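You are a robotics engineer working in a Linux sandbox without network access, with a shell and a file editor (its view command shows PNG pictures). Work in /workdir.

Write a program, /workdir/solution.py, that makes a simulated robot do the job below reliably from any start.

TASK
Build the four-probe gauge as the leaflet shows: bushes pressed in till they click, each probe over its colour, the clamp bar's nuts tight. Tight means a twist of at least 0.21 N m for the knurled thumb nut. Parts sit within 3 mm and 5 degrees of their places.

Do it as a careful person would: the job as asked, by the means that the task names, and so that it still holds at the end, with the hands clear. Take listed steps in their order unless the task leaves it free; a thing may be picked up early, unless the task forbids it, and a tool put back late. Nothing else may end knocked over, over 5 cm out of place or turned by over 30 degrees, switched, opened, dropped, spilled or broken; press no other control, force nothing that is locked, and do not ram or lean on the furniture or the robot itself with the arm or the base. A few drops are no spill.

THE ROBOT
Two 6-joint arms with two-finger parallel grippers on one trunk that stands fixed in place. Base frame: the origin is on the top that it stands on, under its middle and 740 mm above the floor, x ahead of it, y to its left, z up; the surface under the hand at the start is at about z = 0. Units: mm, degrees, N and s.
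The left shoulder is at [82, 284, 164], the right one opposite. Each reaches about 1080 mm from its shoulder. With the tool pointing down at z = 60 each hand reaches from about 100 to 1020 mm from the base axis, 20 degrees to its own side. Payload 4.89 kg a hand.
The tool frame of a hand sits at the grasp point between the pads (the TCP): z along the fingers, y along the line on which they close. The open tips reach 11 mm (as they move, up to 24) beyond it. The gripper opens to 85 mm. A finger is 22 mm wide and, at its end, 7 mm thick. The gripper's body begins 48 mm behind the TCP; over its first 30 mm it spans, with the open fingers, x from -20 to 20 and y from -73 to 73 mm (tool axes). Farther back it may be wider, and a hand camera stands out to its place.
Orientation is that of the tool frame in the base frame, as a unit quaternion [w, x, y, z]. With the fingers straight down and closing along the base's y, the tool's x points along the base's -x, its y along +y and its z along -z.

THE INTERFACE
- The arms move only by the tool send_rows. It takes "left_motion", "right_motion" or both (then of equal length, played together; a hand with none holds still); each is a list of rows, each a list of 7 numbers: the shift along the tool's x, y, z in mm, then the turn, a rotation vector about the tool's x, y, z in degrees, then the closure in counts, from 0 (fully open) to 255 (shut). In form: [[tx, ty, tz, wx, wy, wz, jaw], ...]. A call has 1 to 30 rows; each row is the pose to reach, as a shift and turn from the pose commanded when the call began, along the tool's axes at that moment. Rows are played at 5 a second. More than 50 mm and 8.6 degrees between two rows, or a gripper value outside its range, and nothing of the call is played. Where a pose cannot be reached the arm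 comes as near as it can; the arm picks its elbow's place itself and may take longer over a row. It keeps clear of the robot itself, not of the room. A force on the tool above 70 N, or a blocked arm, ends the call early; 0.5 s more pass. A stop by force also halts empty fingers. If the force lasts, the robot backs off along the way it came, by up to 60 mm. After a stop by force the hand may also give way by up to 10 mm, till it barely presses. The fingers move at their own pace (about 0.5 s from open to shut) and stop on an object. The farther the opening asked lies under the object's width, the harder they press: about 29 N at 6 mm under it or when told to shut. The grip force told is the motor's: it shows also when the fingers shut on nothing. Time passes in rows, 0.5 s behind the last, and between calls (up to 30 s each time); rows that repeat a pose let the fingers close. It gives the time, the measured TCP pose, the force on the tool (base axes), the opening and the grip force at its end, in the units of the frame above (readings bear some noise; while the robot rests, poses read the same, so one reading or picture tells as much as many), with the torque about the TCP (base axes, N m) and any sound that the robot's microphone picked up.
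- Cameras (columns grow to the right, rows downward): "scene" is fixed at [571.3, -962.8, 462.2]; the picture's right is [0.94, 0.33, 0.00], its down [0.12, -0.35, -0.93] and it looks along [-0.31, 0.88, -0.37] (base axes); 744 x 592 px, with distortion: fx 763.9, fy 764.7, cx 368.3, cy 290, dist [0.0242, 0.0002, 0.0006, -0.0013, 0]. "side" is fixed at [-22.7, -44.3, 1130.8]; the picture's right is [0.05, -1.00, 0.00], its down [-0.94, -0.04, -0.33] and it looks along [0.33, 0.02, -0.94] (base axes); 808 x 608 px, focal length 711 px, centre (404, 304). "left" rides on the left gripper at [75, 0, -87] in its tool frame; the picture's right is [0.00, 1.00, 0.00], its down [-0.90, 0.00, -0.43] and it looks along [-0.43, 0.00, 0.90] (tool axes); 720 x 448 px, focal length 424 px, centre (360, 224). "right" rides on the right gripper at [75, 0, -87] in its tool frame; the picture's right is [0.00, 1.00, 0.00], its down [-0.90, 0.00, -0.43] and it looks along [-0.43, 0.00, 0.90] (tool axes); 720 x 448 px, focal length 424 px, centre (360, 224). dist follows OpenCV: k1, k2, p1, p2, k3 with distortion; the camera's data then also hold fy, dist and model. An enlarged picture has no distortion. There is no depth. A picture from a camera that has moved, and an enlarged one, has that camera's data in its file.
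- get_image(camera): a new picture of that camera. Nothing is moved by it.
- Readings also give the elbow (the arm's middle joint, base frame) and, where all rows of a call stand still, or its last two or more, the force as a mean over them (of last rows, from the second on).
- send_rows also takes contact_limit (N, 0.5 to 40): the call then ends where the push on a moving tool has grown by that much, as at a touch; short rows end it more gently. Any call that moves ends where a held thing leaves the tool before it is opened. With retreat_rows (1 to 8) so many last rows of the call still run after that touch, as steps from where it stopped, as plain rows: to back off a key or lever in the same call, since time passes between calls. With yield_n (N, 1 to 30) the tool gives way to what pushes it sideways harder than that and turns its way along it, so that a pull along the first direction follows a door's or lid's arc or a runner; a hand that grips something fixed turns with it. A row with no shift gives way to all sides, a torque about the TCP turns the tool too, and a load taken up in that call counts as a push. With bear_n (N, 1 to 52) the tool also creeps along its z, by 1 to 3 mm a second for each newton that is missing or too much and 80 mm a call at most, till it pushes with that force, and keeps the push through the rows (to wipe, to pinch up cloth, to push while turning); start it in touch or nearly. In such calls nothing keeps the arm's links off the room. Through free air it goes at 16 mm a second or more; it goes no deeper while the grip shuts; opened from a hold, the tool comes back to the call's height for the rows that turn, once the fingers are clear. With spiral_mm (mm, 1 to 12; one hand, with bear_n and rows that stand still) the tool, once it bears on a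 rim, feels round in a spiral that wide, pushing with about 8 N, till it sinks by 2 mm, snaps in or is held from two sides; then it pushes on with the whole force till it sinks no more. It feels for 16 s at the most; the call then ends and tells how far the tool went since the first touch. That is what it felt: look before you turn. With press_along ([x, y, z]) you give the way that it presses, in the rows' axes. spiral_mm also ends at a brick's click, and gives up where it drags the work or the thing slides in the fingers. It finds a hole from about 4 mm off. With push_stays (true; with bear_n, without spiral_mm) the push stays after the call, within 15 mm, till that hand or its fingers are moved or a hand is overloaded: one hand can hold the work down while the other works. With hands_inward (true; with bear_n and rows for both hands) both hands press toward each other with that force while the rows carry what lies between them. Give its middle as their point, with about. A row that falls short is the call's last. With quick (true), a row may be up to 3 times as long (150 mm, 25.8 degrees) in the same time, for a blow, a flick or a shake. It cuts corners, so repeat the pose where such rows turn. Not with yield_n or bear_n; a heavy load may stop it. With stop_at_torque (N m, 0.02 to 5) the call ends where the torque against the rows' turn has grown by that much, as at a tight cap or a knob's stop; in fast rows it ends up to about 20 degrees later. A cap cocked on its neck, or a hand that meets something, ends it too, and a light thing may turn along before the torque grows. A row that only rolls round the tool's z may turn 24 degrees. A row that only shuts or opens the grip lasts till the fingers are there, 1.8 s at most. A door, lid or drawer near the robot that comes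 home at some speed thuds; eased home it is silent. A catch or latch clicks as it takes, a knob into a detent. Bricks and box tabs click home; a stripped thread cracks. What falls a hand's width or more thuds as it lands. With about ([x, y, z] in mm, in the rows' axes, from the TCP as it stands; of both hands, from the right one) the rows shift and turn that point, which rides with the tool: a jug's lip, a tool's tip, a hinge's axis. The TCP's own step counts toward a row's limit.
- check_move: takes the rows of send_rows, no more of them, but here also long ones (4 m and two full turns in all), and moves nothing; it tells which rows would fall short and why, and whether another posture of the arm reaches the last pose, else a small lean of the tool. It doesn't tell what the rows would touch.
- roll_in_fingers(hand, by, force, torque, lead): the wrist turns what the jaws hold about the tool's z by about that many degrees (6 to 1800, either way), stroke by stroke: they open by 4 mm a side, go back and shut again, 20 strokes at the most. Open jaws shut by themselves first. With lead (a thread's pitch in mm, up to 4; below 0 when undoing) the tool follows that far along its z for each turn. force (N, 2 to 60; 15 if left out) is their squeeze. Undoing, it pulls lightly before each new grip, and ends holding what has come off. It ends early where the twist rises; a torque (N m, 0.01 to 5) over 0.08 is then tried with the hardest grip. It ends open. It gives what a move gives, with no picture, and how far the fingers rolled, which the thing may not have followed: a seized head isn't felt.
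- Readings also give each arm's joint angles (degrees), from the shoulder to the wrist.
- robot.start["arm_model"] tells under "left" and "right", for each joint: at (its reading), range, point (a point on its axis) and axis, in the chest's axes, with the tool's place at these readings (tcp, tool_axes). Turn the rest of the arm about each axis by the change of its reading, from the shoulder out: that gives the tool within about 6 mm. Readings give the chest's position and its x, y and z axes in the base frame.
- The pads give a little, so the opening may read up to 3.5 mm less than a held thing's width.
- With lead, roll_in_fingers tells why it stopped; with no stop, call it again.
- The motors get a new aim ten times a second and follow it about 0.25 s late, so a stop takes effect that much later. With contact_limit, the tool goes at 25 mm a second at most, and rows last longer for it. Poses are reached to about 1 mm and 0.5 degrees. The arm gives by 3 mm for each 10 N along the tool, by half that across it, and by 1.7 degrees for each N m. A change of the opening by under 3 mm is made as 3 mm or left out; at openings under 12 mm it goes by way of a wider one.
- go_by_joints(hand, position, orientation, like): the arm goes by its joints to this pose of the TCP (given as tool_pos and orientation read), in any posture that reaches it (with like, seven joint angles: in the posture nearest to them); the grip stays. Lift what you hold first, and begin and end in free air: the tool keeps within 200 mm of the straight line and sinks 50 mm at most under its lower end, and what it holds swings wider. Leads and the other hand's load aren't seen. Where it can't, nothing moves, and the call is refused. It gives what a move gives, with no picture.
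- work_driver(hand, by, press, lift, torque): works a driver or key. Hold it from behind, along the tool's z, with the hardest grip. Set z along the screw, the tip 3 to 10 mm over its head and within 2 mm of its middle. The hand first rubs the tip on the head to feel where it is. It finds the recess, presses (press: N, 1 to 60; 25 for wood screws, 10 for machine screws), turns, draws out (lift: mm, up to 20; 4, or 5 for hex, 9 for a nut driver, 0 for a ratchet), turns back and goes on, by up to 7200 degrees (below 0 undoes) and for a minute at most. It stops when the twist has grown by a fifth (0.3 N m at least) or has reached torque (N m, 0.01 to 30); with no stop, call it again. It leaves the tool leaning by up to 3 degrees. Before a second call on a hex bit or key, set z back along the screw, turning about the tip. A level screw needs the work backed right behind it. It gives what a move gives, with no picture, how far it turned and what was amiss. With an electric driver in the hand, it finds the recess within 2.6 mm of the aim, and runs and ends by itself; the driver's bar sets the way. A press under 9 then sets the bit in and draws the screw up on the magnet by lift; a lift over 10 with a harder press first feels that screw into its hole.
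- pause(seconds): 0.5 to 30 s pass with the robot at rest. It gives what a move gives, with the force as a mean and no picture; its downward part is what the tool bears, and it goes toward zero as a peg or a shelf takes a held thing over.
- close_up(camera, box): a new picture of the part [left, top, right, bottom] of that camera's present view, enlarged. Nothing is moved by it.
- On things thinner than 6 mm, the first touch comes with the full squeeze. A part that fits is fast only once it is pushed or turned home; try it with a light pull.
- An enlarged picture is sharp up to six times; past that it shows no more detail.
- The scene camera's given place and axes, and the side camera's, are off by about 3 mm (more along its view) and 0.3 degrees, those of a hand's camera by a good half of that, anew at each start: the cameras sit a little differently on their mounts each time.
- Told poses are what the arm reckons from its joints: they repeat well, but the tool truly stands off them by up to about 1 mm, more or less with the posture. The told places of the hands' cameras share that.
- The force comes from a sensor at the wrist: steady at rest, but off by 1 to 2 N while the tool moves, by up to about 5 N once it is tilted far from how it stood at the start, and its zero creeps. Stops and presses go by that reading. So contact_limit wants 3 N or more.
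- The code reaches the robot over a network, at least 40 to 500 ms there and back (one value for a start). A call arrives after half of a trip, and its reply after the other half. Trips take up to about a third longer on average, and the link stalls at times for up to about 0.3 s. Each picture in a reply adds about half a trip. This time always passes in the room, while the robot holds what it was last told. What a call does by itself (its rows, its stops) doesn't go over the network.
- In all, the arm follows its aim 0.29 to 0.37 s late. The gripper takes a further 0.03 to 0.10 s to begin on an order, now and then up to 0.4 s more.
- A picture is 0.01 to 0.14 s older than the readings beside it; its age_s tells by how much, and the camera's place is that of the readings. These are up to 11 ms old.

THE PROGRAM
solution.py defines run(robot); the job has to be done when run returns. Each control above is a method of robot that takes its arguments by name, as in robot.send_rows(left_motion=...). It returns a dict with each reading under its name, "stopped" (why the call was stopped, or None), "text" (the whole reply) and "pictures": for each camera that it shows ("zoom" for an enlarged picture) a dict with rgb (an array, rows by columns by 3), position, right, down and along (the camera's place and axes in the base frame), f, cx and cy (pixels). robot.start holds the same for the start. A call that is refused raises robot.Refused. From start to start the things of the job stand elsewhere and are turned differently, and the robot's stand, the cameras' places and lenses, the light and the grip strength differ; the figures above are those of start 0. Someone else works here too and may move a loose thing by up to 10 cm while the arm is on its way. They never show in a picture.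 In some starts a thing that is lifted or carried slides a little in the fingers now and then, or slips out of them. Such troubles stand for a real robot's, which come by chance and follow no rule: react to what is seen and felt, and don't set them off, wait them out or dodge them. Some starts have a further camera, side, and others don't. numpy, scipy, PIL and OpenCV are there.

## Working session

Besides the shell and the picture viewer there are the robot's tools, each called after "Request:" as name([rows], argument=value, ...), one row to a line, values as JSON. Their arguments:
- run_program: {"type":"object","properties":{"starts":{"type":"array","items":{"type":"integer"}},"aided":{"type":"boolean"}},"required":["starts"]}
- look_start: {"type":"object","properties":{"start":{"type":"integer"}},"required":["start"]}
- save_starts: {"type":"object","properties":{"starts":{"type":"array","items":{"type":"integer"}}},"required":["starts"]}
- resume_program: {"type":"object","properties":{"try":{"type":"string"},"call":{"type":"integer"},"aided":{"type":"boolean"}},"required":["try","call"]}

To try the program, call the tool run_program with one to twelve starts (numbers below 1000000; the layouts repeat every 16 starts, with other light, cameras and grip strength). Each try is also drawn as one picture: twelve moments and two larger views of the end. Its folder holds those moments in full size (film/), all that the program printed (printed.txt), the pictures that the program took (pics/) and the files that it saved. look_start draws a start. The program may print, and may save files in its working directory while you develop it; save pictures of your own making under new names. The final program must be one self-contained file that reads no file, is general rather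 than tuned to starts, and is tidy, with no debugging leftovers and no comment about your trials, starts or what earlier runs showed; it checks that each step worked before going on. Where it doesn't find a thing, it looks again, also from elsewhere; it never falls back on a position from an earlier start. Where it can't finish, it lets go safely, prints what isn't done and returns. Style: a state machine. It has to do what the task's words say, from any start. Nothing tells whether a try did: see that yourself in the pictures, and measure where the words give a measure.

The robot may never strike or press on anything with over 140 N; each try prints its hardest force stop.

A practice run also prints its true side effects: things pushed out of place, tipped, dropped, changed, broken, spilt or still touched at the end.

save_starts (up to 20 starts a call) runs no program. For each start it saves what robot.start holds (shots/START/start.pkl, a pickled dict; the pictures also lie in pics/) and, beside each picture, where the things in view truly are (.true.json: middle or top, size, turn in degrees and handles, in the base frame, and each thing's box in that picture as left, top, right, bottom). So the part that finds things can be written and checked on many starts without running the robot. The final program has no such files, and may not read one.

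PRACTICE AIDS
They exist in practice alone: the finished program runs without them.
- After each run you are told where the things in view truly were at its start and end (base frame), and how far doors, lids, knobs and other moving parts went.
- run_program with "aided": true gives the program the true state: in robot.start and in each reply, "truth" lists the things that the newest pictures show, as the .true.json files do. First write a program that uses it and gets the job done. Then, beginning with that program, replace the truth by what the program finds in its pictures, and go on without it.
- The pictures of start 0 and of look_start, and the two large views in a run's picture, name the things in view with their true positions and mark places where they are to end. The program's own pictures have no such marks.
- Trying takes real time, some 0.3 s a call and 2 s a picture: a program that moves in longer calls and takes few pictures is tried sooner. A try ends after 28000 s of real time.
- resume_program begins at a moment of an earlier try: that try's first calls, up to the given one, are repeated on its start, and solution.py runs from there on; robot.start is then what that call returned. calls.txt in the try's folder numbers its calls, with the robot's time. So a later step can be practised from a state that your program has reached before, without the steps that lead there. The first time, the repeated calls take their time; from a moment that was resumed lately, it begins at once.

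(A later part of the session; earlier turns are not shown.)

View /workdir/v/n224.png

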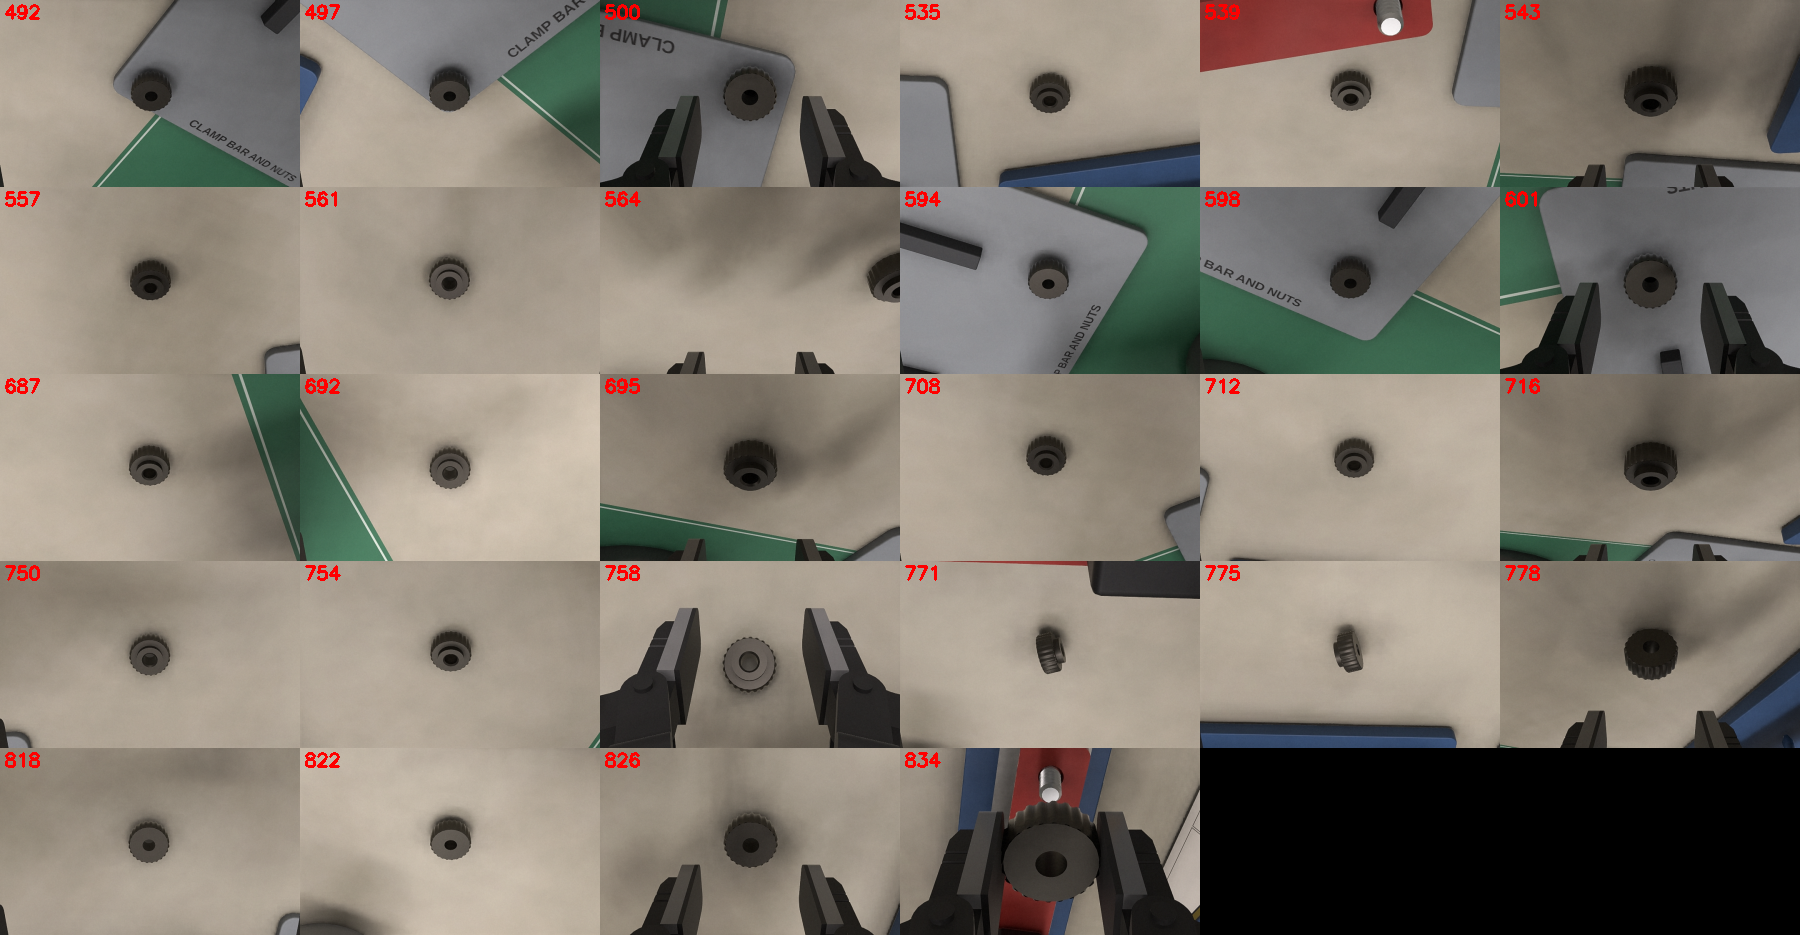

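View /workdir/v/s224.png

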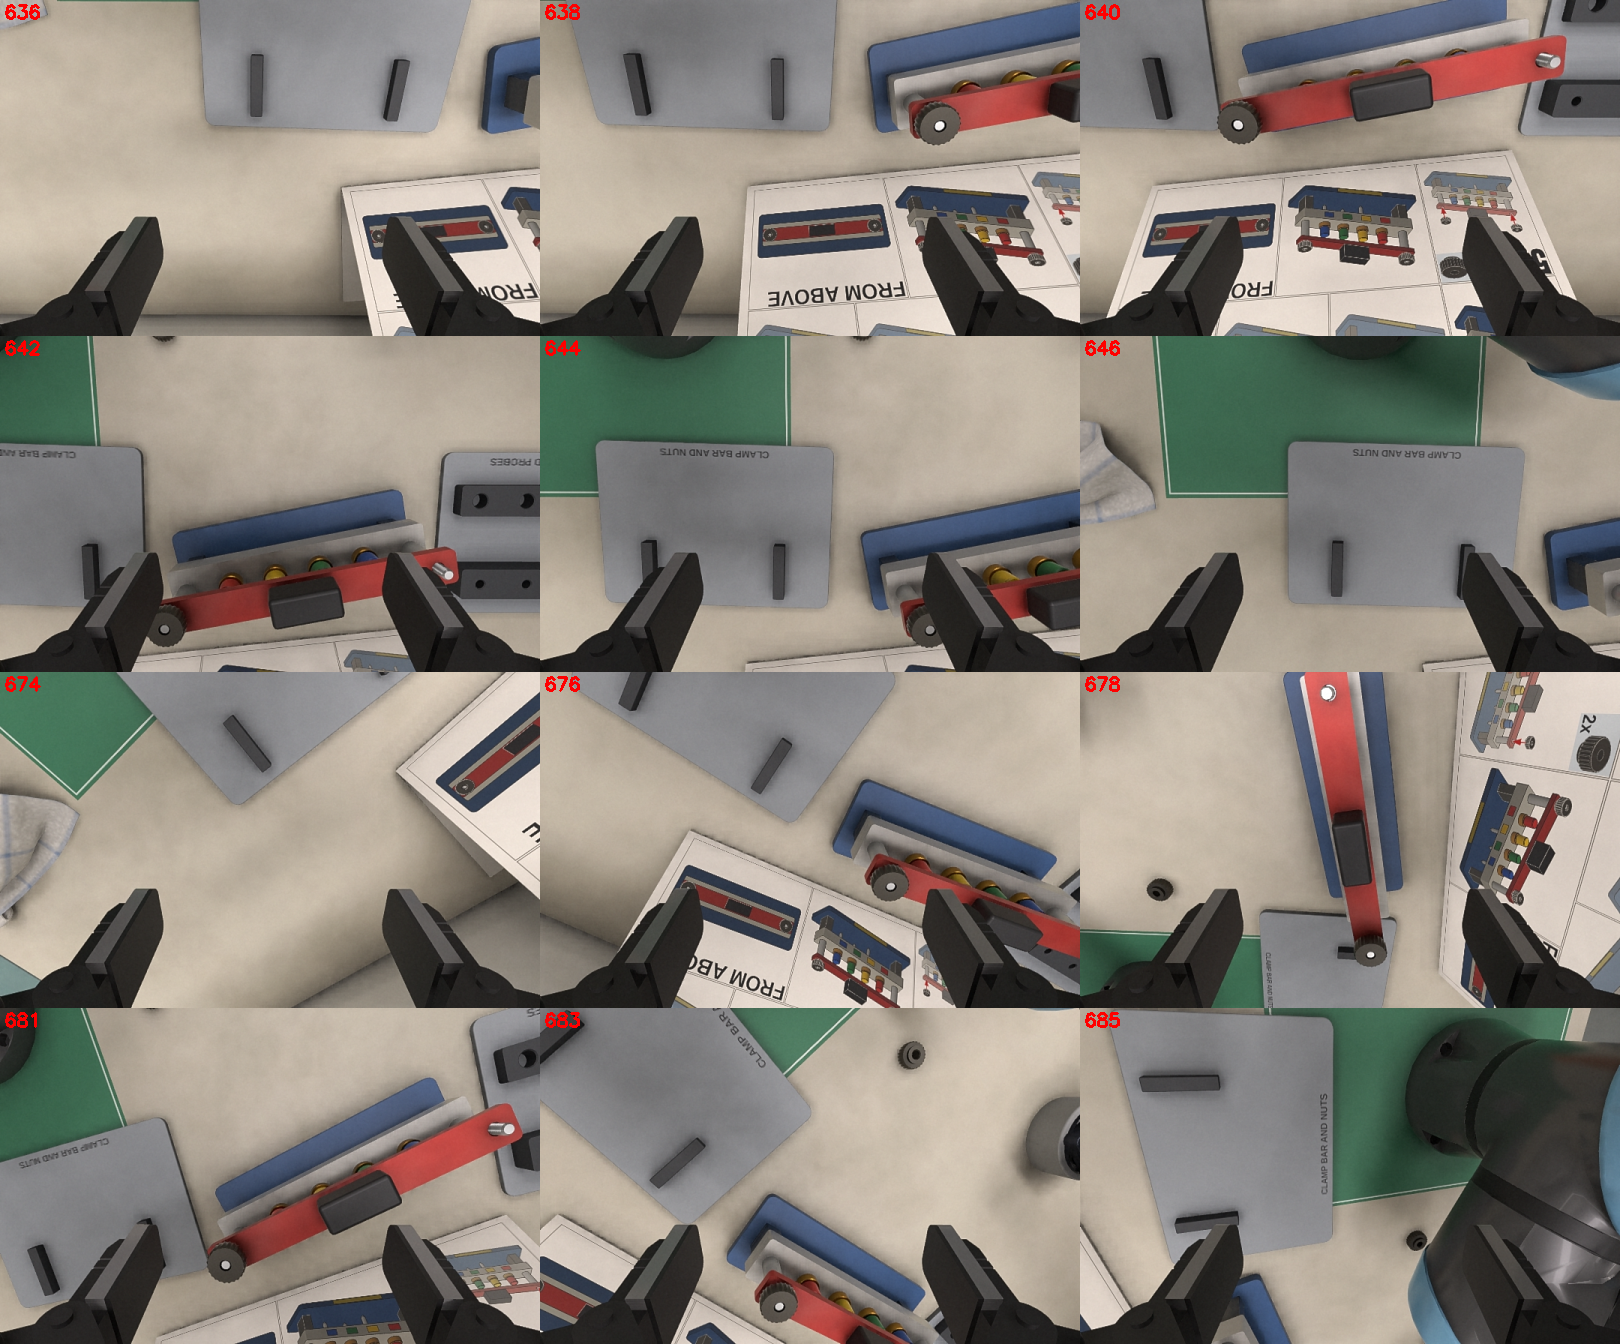

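Request:
run_program(starts=[5001,5018,5035,5052,5069,5086,5103,5120], aided=false)

```text
start 5001: the program ran to its end; ended at 1304 s after 439 calls; force stops 0; side effects: none; picture: runs/032_start5001/film.png
truly, at the start (base frame, mm): gauge frame middle [276.0, -29.0, 67.0], turned -18.0 degrees; red gauge probe middle [224.0, 183.0, 12.0], turned -80.0 degrees; yellow gauge probe middle [363.0, 251.0, 48.0], turned -90.0 degrees; green gauge probe middle [418.0, 109.0, 11.0], turned 150.0 degrees; blue gauge probe middle [363.0, 203.0, 45.0], turned -90.0 degrees; red clamp bar middle [353.0, -351.0, 37.0], turned -88.0 degrees; brass guide bush middle [320.0, 207.0, 21.0], turned -171.0 degrees; brass guide bush middle [312.0, 95.0, 21.0], turned -2.0 degrees; brass guide bush middle [241.0, 146.0, 21.0], turned -170.0 degrees; brass guide bush middle [248.0, 105.0, 21.0], turned -78.0 degrees; knurled thumb nut middle [285.0, -271.0, 16.0], turned -21.0 degrees; knurled thumb nut middle [301.0, -439.0, 16.0], turned -144.0 degrees; leaflet middle [564.0, -89.0, 133.0], turned -88.0 degrees; bush board middle [318.0, 179.0, 17.0], turned -90.0 degrees; clamp bar board middle [308.0, -353.0, 10.0], turned -88.0 degrees
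truly, at the end (base frame, mm): gauge frame middle [276.0, -30.0, 67.0], turned -18.0 degrees; red gauge probe middle [219.0, -12.0, 68.0], turned -46.0 degrees; yellow gauge probe middle [257.0, -24.0, 59.0], turned -122.0 degrees; green gauge probe middle [295.0, -36.0, 65.0], turned 28.0 degrees; blue gauge probe middle [333.0, -48.0, 62.0], turned -143.0 degrees; red clamp bar middle [276.0, -30.0, 129.0], turned -17.0 degrees; brass guide bush middle [333.0, -48.0, 69.0], turned 162.0 degrees; brass guide bush middle [295.0, -36.0, 69.0], turned -29.0 degrees; brass guide bush middle [219.0, -12.0, 69.0], turned 169.0 degrees; brass guide bush middle [257.0, -24.0, 69.0], turned -77.0 degrees; knurled thumb nut middle [373.0, -61.0, 127.0], turned 8.0 degrees; knurled thumb nut middle [179.0, 1.0, 127.0], turned -132.0 degrees; white wiping cloth middle [254.0, -773.0, 18.0], its own corners [[295.0, -857.0, 1.0], [218.0, -820.0, 1.0], [207.0, -773.0, 1.0], [290.0, -643.0, 1.0]], 30% lying open; clamp bar board middle [308.0, -353.0, 10.0], turned -88.0 degrees
the gauge is built

start 5018: the program ran to its end; ended at 1452 s after 488 calls; force stops 0; side effects: none; picture: runs/032_start5018/film.png
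truly, at the start (base frame, mm): gauge frame middle [264.0, -2.0, 67.0], turned -177.0 degrees; red gauge probe middle [337.0, 358.0, 7.0], turned 9.0 degrees; yellow gauge probe middle [351.0, 256.0, 48.0], turned -85.0 degrees; green gauge probe middle [457.0, 271.0, 7.0], turned -130.0 degrees; blue gauge probe middle [355.0, 209.0, 45.0], turned -85.0 degrees; red clamp bar middle [361.0, -350.0, 37.0], turned -85.0 degrees; brass guide bush middle [307.0, 161.0, 21.0], turned -118.0 degrees; brass guide bush middle [211.0, 93.0, 9.0], turned -126.0 degrees; brass guide bush middle [394.0, 164.0, 21.0], turned 10.0 degrees; brass guide bush middle [231.0, 334.0, 13.0], turned 83.0 degrees; knurled thumb nut middle [282.0, -442.0, 16.0], turned -174.0 degrees; knurled thumb nut middle [409.0, -275.0, 11.0], turned -155.0 degrees; leaflet middle [571.0, -106.0, 133.0], turned -94.0 degrees; bush board middle [313.0, 181.0, 17.0], turned -85.0 degrees
truly, at the end (base frame, mm): gauge frame middle [263.0, -3.0, 67.0], turned -177.0 degrees; red gauge probe middle [323.0, 0.0, 68.0], turned -21.0 degrees; yellow gauge probe middle [284.0, -2.0, 59.0], turned -163.0 degrees; green gauge probe middle [243.0, -4.0, 65.0], turned -118.0 degrees; blue gauge probe middle [204.0, -6.0, 62.0], turned -158.0 degrees; red clamp bar middle [264.0, -3.0, 129.0], turned 3.0 degrees; brass guide bush middle [283.0, -2.0, 69.0], turned -160.0 degrees; brass guide bush middle [203.0, -7.0, 69.0], turned -142.0 degrees; brass guide bush middle [243.0, -4.0, 69.0], turned 3.0 degrees; brass guide bush middle [323.0, 0.0, 69.0], turned 95.0 degrees; knurled thumb nut middle [365.0, 2.0, 127.0], turned 143.0 degrees; knurled thumb nut middle [162.0, -9.0, 127.0], turned -153.0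 degrees; white wiping cloth middle [254.0, -773.0, 18.0], its own corners [[295.0, -857.0, 1.0], [218.0, -820.0, 1.0], [207.0, -773.0, 1.0], [290.0, -643.0, 1.0]], 30% lying open; clamp bar board middle [316.0, -354.0, 10.0], turned -85.0 degrees; orange wiping cloth middle [15.0, -746.0, 15.0], its own corners [[-29.0, -867.0, 10.0], [9.0, -789.0, 1.0], [80.0, -643.0, 1.0], [110.0, -765.0, 1.0]], 32% lying open
pick: the nut is not where it was
the gauge is built

start 5035: the program ran to its end; ended at 1505 s after 460 calls; force stops 0; side effects: none; picture: runs/032_start5035/film.png
truly, at the start (base frame, mm): gauge frame middle [313.0, -71.0, 67.0], turned -90.0 degrees; red gauge probe middle [209.0, 166.0, 7.0], turned 5.0 degrees; yellow gauge probe middle [363.0, 251.0, 48.0], turned -90.0 degrees; green gauge probe middle [330.0, 257.0, 15.0], turned 169.0 degrees; blue gauge probe middle [363.0, 203.0, 45.0], turned -90.0 degrees; red clamp bar middle [342.0, -385.0, 37.0], turned -85.0 degrees; brass guide bush middle [220.0, 301.0, 9.0], turned -1.0 degrees; brass guide bush middle [377.0, 292.0, 13.0], turned -131.0 degrees; brass guide bush middle [323.0, 141.0, 21.0], turned 178.0 degrees; brass guide bush middle [242.0, 131.0, 21.0], turned 95.0 degrees; knurled thumb nut middle [289.0, -401.0, 16.0], turned 36.0 degrees; knurled thumb nut middle [260.0, -482.0, 16.0], turned -102.0 degrees; leaflet middle [539.0, -93.0, 133.0], turned -88.0 degrees; bush board middle [318.0, 179.0, 17.0], turned -90.0 degrees
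truly, at the end (base frame, mm): gauge frame middle [311.0, -71.0, 67.0], turned -90.0 degrees; red gauge probe middle [312.0, -11.0, 68.0], turned -122.0 degrees; yellow gauge probe middle [312.0, -51.0, 59.0], turned -92.0 degrees; green gauge probe middle [312.0, -92.0, 65.0], turned 27.0 degrees; blue gauge probe middle [312.0, -132.0, 62.0], turned -96.0 degrees; red clamp bar middle [311.0, -71.0, 129.0], turned -90.0 degrees; brass guide bush middle [311.0, -131.0, 69.0], turned -165.0 degrees; brass guide bush middle [311.0, -91.0, 69.0], turned -153.0 degrees; brass guide bush middle [311.0, -11.0, 69.0], turned 141.0 degrees; brass guide bush middle [311.0, -51.0, 69.0], turned 108.0 degrees; knurled thumb nut middle [311.0, -173.0, 127.0], turned 12.0 degrees; knurled thumb nut middle [311.0, 31.0, 127.0], turned -132.0 degrees; white wiping cloth middle [254.0, -773.0, 18.0], its own corners [[295.0, -857.0, 1.0], [218.0, -820.0, 1.0], [207.0, -773.0, 1.0], [290.0, -643.0, 1.0]], 30% lying open; clamp bar board middle [298.0, -389.0, 10.0], turned -85.0 degrees; orange wiping cloth middle [15.0, -746.0, 15.0], its own corners [[-29.0, -867.0, 10.0], [9.0, -789.0, 1.0], [80.0, -643.0, 1.0], [110.0, -765.0, 1.0]], 32% lying open
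the gauge is built

start 5052: the program ran to its end; ended at 1219 s after 428 calls; force stops 0; side effects: none; picture: runs/032_start5052/film.png
truly, at the start (base frame, mm): gauge frame middle [258.0, -31.0, 67.0], turned -90.0 degrees; red gauge probe middle [368.0, 326.0, 7.0], turned -160.0 degrees; yellow gauge probe middle [313.0, 301.0, 48.0], turned -90.0 degrees; green gauge probe middle [303.0, 121.0, 12.0], turned 49.0 degrees; blue gauge probe middle [313.0, 253.0, 45.0], turned -90.0 degrees; red clamp bar middle [316.0, -315.0, 37.0], turned -92.0 degrees; brass guide bush middle [341.0, 132.0, 21.0], turned -92.0 degrees; brass guide bush middle [271.0, 182.0, 21.0], turned 105.0 degrees; brass guide bush middle [181.0, 277.0, 21.0], turned -64.0 degrees; brass guide bush middle [252.0, 219.0, 21.0], turned -179.0 degrees; knurled thumb nut middle [213.0, -235.0, 16.0], turned 29.0 degrees; knurled thumb nut middle [272.0, -332.0, 16.0], turned -72.0 degrees; leaflet middle [527.0, -66.0, 133.0], turned -90.0 degrees; clamp bar board middle [271.0, -314.0, 10.0], turned -92.0 degrees; bush board middle [268.0, 229.0, 17.0], turned -90.0 degrees
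truly, at the end (base frame, mm): gauge frame middle [257.0, -31.0, 67.0], turned -90.0 degrees; red gauge probe middle [257.0, 29.0, 68.0], turned 133.0 degrees; yellow gauge probe middle [257.0, -11.0, 59.0], turned -95.0 degrees; green gauge probe middle [257.0, -51.0, 65.0], turned 1.0 degrees; blue gauge probe middle [257.0, -91.0, 62.0], turned -120.0 degrees; red clamp bar middle [258.0, -31.0, 129.0], turned -90.0 degrees; brass guide bush middle [257.0, -91.0, 69.0], turned -131.0 degrees; brass guide bush middle [257.0, -11.0, 69.0], turned 76.0 degrees; brass guide bush middle [257.0, 29.0, 69.0], turned -143.0 degrees; brass guide bush middle [257.0, -51.0, 69.0], turned -179.0 degrees; knurled thumb nut middle [257.0, 71.0, 127.0], turned -65.0 degrees; knurled thumb nut middle [257.0, -133.0, 127.0], turned -106.0 degrees; white wiping cloth middle [204.0, -723.0, 18.0], its own corners [[245.0, -807.0, 1.0], [168.0, -770.0, 1.0], [157.0, -723.0, 1.0], [240.0, -593.0, 1.0]], 30% lying open; clamp bar board middle [271.0, -314.0, 10.0], turned -92.0 degrees
the gauge is built

start 5069: the program ran to its end; ended at 1364 s after 460 calls; force stops 0; side effects: none; picture: runs/032_start5069/film.png
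truly, at the start (base frame, mm): gauge frame middle [305.0, -53.0, 67.0], turned -9.0 degrees; red gauge probe middle [237.0, 160.0, 15.0], turned -161.0 degrees; yellow gauge probe middle [353.0, 248.0, 48.0], turned -89.0 degrees; green gauge probe middle [229.0, 109.0, 15.0], turned -4.0 degrees; blue gauge probe middle [354.0, 200.0, 45.0], turned -89.0 degrees; red clamp bar middle [370.0, -352.0, 37.0], turned -85.0 degrees; brass guide bush middle [311.0, 92.0, 21.0], turned -160.0 degrees; brass guide bush middle [275.0, 41.0, 11.0], turned -173.0 degrees; brass guide bush middle [415.0, 120.0, 9.0], turned -47.0 degrees; brass guide bush middle [394.0, 242.0, 21.0], turned 176.0 degrees; knurled thumb nut middle [231.0, -252.0, 16.0], turned 109.0 degrees; knurled thumb nut middle [316.0, -429.0, 16.0], turned -142.0 degrees; leaflet middle [582.0, -3.0, 133.0], turned -89.0 degrees; clamp bar board middle [325.0, -355.0, 10.0], turned -85.0 degrees
truly, at the end (base frame, mm): gauge frame middle [305.0, -54.0, 67.0], turned -9.0 degrees; red gauge probe middle [245.0, -44.0, 68.0], turned 3.0 degrees; yellow gauge probe middle [285.0, -50.0, 59.0], turned -92.0 degrees; green gauge probe middle [324.0, -57.0, 65.0], turned -17.0 degrees; blue gauge probe middle [364.0, -63.0, 62.0], turned -92.0 degrees; red clamp bar middle [305.0, -54.0, 129.0], turned -9.0 degrees; brass guide bush middle [285.0, -50.0, 69.0], turned 169.0 degrees; brass guide bush middle [364.0, -63.0, 69.0], turned -3.0 degrees; brass guide bush middle [245.0, -44.0, 69.0], turned -105.0 degrees; brass guide bush middle [324.0, -57.0, 69.0], turned 117.0 degrees; knurled thumb nut middle [204.0, -38.0, 127.0], turned 88.0 degrees; knurled thumb nut middle [405.0, -69.0, 127.0],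 turned -165.0 degrees; white wiping cloth middle [254.0, -773.0, 18.0], its own corners [[295.0, -857.0, 1.0], [218.0, -820.0, 1.0], [207.0, -773.0, 1.0], [290.0, -643.0, 1.0]], 30% lying open; clamp bar board middle [325.0, -355.0, 10.0], turned -85.0 degrees; orange wiping cloth middle [15.0, -746.0, 15.0], its own corners [[-29.0, -867.0, 10.0], [9.0, -789.0, 1.0], [80.0, -643.0, 1.0], [110.0, -765.0, 1.0]], 32% lying open
the gauge is built

start 5086: the program ran to its end; ended at 1327 s after 461 calls; force stops 0; side effects: none; picture: runs/032_start5086/film.png
truly, at the start (base frame, mm): gauge frame middle [277.0, -75.0, 67.0], turned 14.0 degrees; red gauge probe middle [213.0, 244.0, 7.0], turned 3.0 degrees; yellow gauge probe middle [363.0, 251.0, 48.0], turned -90.0 degrees; green gauge probe middle [412.0, 67.0, 7.0], turned -25.0 degrees; blue gauge probe middle [363.0, 203.0, 45.0], turned -90.0 degrees; red clamp bar middle [358.0, -370.0, 37.0], turned -96.0 degrees; brass guide bush middle [250.0, 334.0, 13.0], turned 15.0 degrees; brass guide bush middle [317.0, 210.0, 21.0], turned -18.0 degrees; brass guide bush middle [392.0, 293.0, 13.0], turned 167.0 degrees; brass guide bush middle [415.0, 135.0, 13.0], turned -105.0 degrees; knurled thumb nut middle [254.0, -253.0, 16.0], turned 153.0 degrees; knurled thumb nut middle [403.0, -446.0, 11.0], turned 118.0 degrees; leaflet middle [562.0, -142.0, 133.0], turned -96.0 degrees; bush board middle [318.0, 179.0, 17.0], turned -90.0 degrees
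truly, at the end (base frame, mm): gauge frame middle [276.0, -76.0, 67.0], turned 14.0 degrees; red gauge probe middle [218.0, -90.0, 68.0], turned 49.0 degrees; yellow gauge probe middle [257.0, -81.0, 59.0], turned -132.0 degrees; green gauge probe middle [296.0, -71.0, 65.0], turned 18.0 degrees; blue gauge probe middle [334.0, -61.0, 62.0], turned -92.0 degrees; red clamp bar middle [276.0, -76.0, 129.0], turned 14.0 degrees; brass guide bush middle [334.0, -61.0, 69.0], turned 117.0 degrees; brass guide bush middle [296.0, -71.0, 69.0], turned -26.0 degrees; brass guide bush middle [257.0, -81.0, 69.0], turned 117.0 degrees; brass guide bush middle [218.0, -91.0, 69.0], turned -94.0 degrees; knurled thumb nut middle [375.0, -51.0, 127.0], turned 167.0 degrees; knurled thumb nut middle [177.0, -101.0, 127.0], turned -145.0 degrees; white wiping cloth middle [254.0, -773.0, 18.0], its own corners [[295.0, -857.0, 1.0], [218.0, -820.0, 1.0], [207.0, -773.0, 1.0], [290.0, -643.0, 1.0]], 30% lying open; clamp bar board middle [313.0, -365.0, 10.0], turned -96.0 degrees; orange wiping cloth middle [15.0, -746.0, 15.0], its own corners [[-29.0, -867.0, 10.0], [9.0, -789.0, 1.0], [80.0, -643.0, 1.0], [110.0, -765.0, 1.0]], 32% lying open
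the gauge is built

start 5103: the program ran to its end; ended at 1383 s after 444 calls; force stops 0; side effects: none; picture: runs/032_start5103/film.png
truly, at the start (base frame, mm): gauge frame middle [283.0, -142.0, 67.0], turned 1.0 degrees; red gauge probe middle [401.0, 269.0, 14.0], turned -148.0 degrees; yellow gauge probe middle [363.0, 251.0, 48.0], turned -90.0 degrees; green gauge probe middle [231.0, 228.0, 13.0], turned -144.0 degrees; blue gauge probe middle [363.0, 203.0, 45.0], turned -90.0 degrees; red clamp bar middle [354.0, -362.0, 37.0], turned -99.0 degrees; brass guide bush middle [319.0, 150.0, 21.0], turned -79.0 degrees; brass guide bush middle [316.0, 257.0, 21.0], turned 160.0 degrees; brass guide bush middle [249.0, 110.0, 21.0], turned -32.0 degrees; brass guide bush middle [329.0, 101.0, 21.0], turned -81.0 degrees; knurled thumb nut middle [402.0, -335.0, 16.0], turned -5.0 degrees; knurled thumb nut middle [397.0, -419.0, 13.0], turned -149.0 degrees; leaflet middle [559.0, -145.0, 133.0], turned -86.0 degrees; bush board middle [318.0, 179.0, 17.0], turned -90.0 degrees; clamp bar board middle [309.0, -356.0, 10.0], turned -99.0 degrees
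truly, at the end (base frame, mm): gauge frame middle [283.0, -142.0, 67.0], turned 1.0 degrees; red gauge probe middle [223.0, -144.0, 68.0], turned 23.0 degrees; yellow gauge probe middle [263.0, -143.0, 59.0], turned -91.0 degrees; green gauge probe middle [303.0, -142.0, 65.0], turned -131.0 degrees; blue gauge probe middle [343.0, -141.0, 62.0], turned -89.0 degrees; red clamp bar middle [283.0, -143.0, 129.0], turned 1.0 degrees; brass guide bush middle [263.0, -143.0, 69.0], turned -83.0 degrees; brass guide bush middle [303.0, -142.0, 69.0], turned 81.0 degrees; brass guide bush middle [343.0, -141.0, 69.0], turned -70.0 degrees; brass guide bush middle [223.0, -144.0, 69.0], turned 100.0 degrees; knurled thumb nut middle [385.0, -140.0, 127.0], turned -33.0 degrees; knurled thumb nut middle [181.0, -145.0, 127.0], turned -175.0 degrees; white wiping cloth middle [254.0, -773.0, 18.0], its own corners [[295.0, -857.0, 1.0], [218.0, -820.0, 1.0], [207.0, -773.0, 1.0], [290.0, -643.0, 1.0]], 30% lying open; clamp bar board middle [309.0, -356.0, 10.0], turned -99.0 degrees; orange wiping cloth middle [15.0, -746.0, 15.0], its own corners [[-29.0, -867.0, 10.0], [9.0, -789.0, 1.0], [80.0, -643.0, 1.0], [110.0, -765.0, 1.0]], 32% lying open
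the gauge is built

start 5120: the program ran to its end; ended at 1623 s after 579 calls; force stops 0; side effects: none; picture: runs/032_start5120/film.png
truly, at the start (base frame, mm): gauge frame middle [336.0, -85.0, 67.0], turned 102.0 degrees; red gauge probe middle [392.0, 128.0, 15.0], turned 175.0 degrees; yellow gauge probe middle [363.0, 251.0, 48.0], turned -90.0 degrees; green gauge probe middle [246.0, 149.0, 15.0], turned -170.0 degrees; blue gauge probe middle [363.0, 203.0, 45.0], turned -90.0 degrees; red clamp bar middle [355.0, -374.0, 37.0], turned -92.0 degrees; brass guide bush middle [328.0, 366.0, 10.0], turned 13.0 degrees; brass guide bush middle [305.0, 114.0, 21.0], turned -112.0 degrees; brass guide bush middle [397.0, 171.0, 21.0], turned 178.0 degrees; brass guide bush middle [356.0, 62.0, 13.0], turned 140.0 degrees; knurled thumb nut middle [274.0, -445.0, 16.0], turned 52.0 degrees; knurled thumb nut middle [245.0, -269.0, 16.0], turned 57.0 degrees; leaflet middle [545.0, -126.0, 133.0], turned -83.0 degrees; bush board middle [318.0, 179.0, 17.0], turned -90.0 degrees
truly, at the end (base frame, mm): gauge frame middle [335.0, -85.0, 67.0], turned 102.0 degrees; red gauge probe middle [347.0, -144.0, 68.0], turned 57.0 degrees; yellow gauge probe middle [339.0, -104.0, 59.0], turned -170.0 degrees; green gauge probe middle [331.0, -66.0, 65.0], turned -154.0 degrees; blue gauge probe middle [323.0, -26.0, 62.0], turned -28.0 degrees; red clamp bar middle [335.0, -85.0, 129.0], turned -78.0 degrees; brass guide bush middle [347.0, -144.0, 69.0], turned 20.0 degrees; brass guide bush middle [322.0, -26.0, 69.0], turned -140.0 degrees; brass guide bush middle [339.0, -105.0, 69.0], turned 1.0 degrees; brass guide bush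 middle [331.0, -66.0, 69.0], turned -93.0 degrees; knurled thumb nut middle [314.0, 15.0, 127.0], turned 165.0 degrees; knurled thumb nut middle [356.0, -185.0, 127.0], turned 39.0 degrees; white wiping cloth middle [254.0, -773.0, 18.0], its own corners [[295.0, -857.0, 1.0], [218.0, -820.0, 1.0], [207.0, -773.0, 1.0], [290.0, -643.0, 1.0]], 30% lying open; clamp bar board middle [310.0, -373.0, 10.0], turned -92.0 degrees
insert: the bush has slid in the fingers
pick: the nut is not where it was
the gauge is built
```

```bash
cd /workdir && cmp solution.py runs/032_start5120/solution.py && cmp solution.py runs/030_start216/solution.py && echo same; grep -c "truth\|pickle\|open(" solution.py; python3 - <<'P'
import glob,cv2,numpy as np,os
runs=['031_start230','031_start231']+[os.path.basename(r) for r in sorted(glob.glob('runs/032_*'))]
ims=[]
for run in runs:
    fs=sorted(glob.glob(f'runs/{run}/pics/*.png'),key=lambda f:int(os.path.basename(f).split('_')[0]))
    # the two enlarged pictures of all probes are the last ones before the three plain pictures of the bar
    z=['zoom' in f for f in fs]
    k=[i for i in range(2,len(z)-4) if z[i-1] and z[i-2] and not any(z[i:i+4]) and not any(z[i:i+8]) and z[i+8]][-1]
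    for f in fs[k-2:k]:
        im=cv2.resize(cv2.imread(f),(432,269),interpolation=cv2.INTER_AREA); cv2.putText(im,run[9:],(4,18),0,0.6,(0,0,255),2); ims.append(im)
cv2.imwrite('v/last10.png',np.vstack([np.hstack(ims[i:i+4]) for i in range(0,20,4)]))
P
cat runs/03[012]*/printed.txt | sort | uniq -c | cut -c1-150
```

```text
same
0
      2 choose: no nut is in the pictures
      1 insert: the bush has slid in the fingers
      1 insert: the right arm's move ended early: stopped in row 5 (right hand): the held thing left the tool; the commanded pose is now the measured 
      1 lay_out: the left arm's move ended early: stopped in row 4 (left hand): the held thing left the tool; the commanded pose is now the measured o
      1 lay_out: the nut has been laid out again and again
      1 lay_out: the right arm's move ended early: stopped in row 5 (right hand): the held thing left the tool; the commanded pose is now the measured
      1 pick: the bush is not where it was
      1 pick: the green probe is not where it was
      3 pick: the nut is not where it was
      1 pick: the red probe is not in the fingers
      1 pick: the yellow probe is not in the fingers
     24 the gauge is builtTraceback (most recent call last):
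  File "<stdin>", line 8, in <module>
IndexError: list index out of range
```

View /workdir/v/last10.png

```text
The path /workdir/v/last10.png does not exist. Please provide a valid path.
```

```bash
cd /workdir && python3 - <<'P'
import glob,cv2,numpy as np,os,re
runs=['031_start230','031_start231']+[os.path.basename(r) for r in sorted(glob.glob('runs/032_*'))]
ims=[]
for run in runs:
    fs=sorted(glob.glob(f'runs/{run}/pics/*.png'),key=lambda f:int(os.path.basename(f).split('_')[0]))
    z=''.join('z' if 'zoom' in f else 'p' for f in fs)
    k=[m.start()+3 for m in re.finditer('zzzp{7,10}z',z)][-1]
    for f in fs[k-2:k]:
        im=cv2.resize(cv2.imread(f),(432,269),interpolation=cv2.INTER_AREA); cv2.putText(im,run[9:],(4,18),0,0.6,(0,0,255),2); ims.append(im)
cv2.imwrite('v/last10.png',np.vstack([np.hstack(ims[i:i+4]) for i in range(0,20,4)]))
P
```

```text
(no output)
```

View /workdir/v/last10.png

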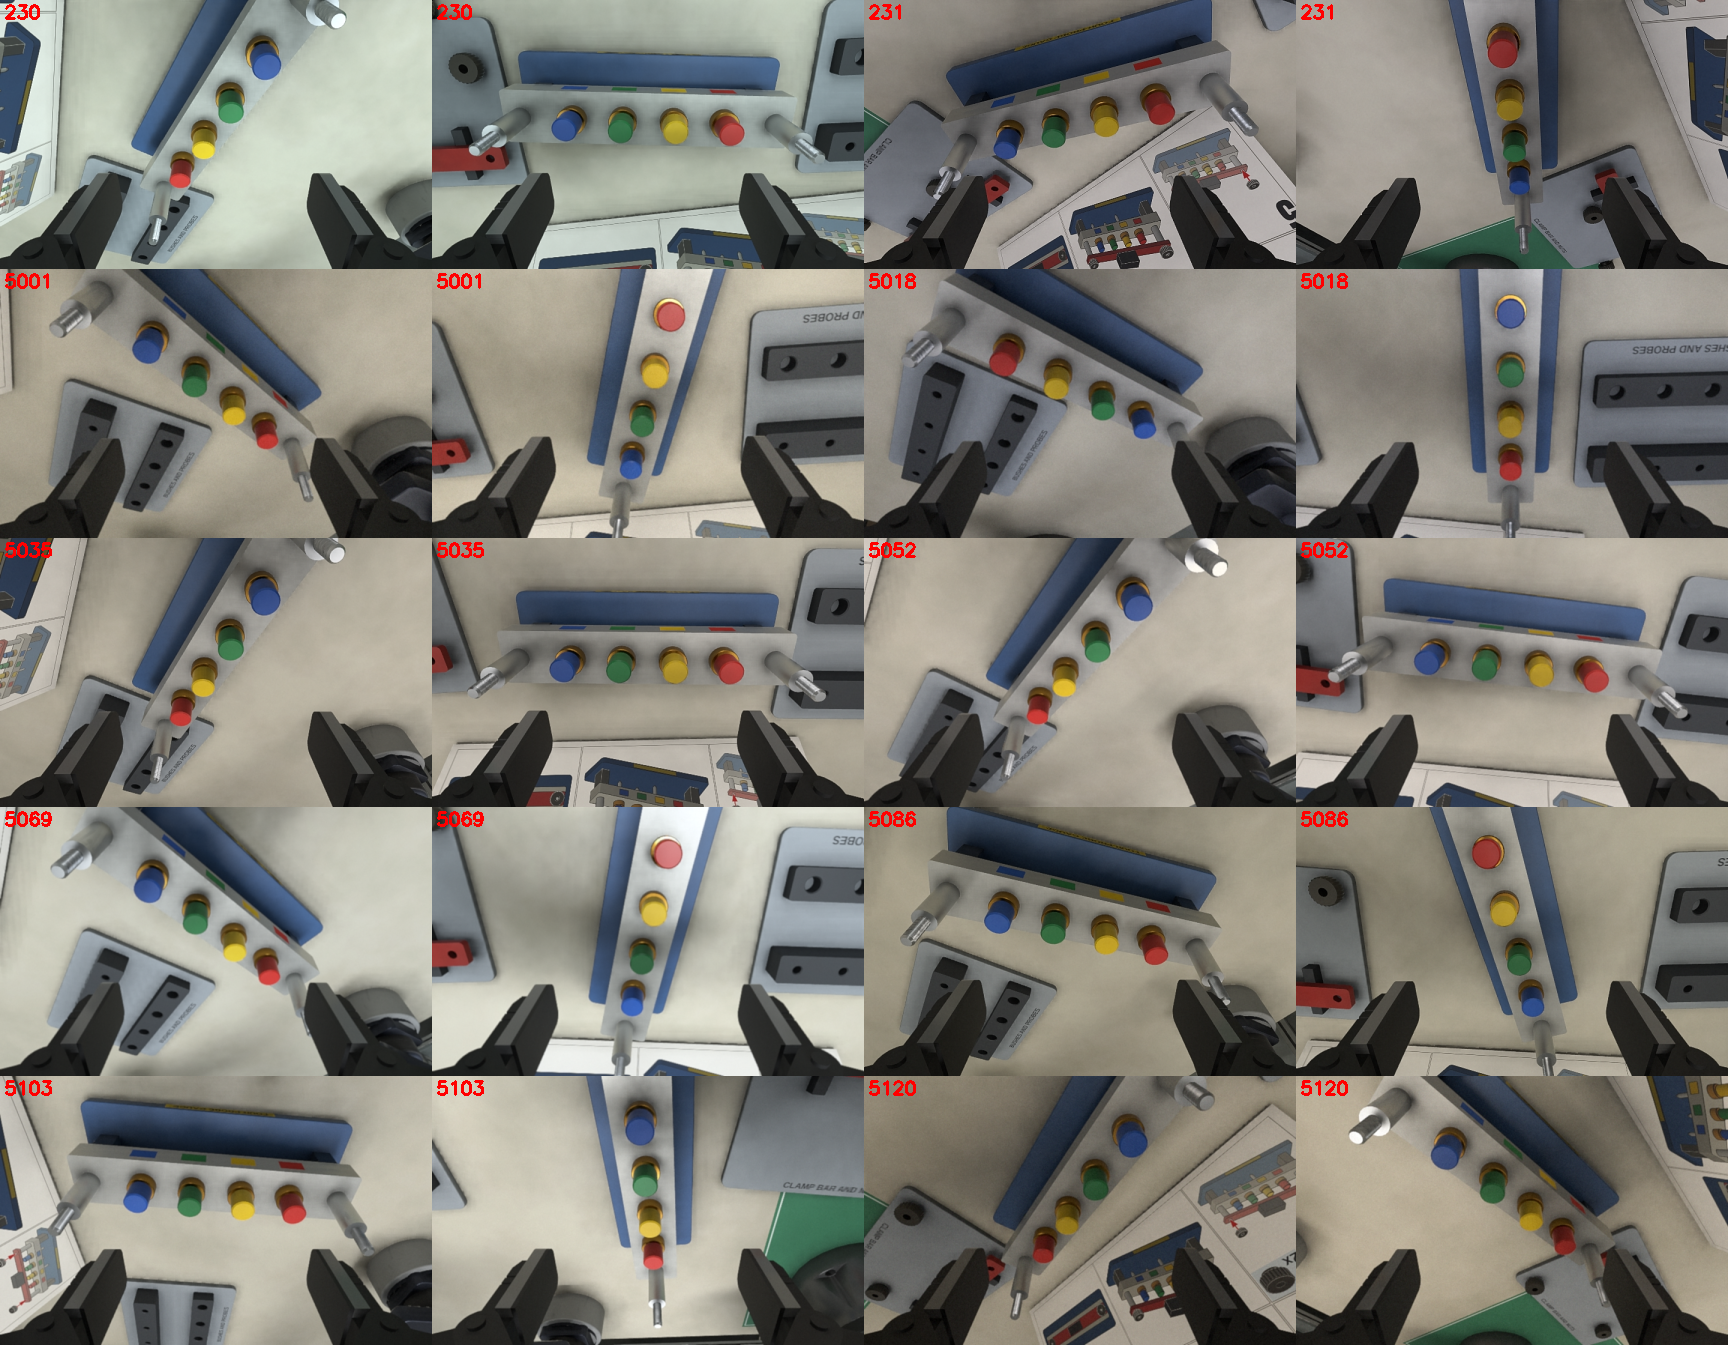

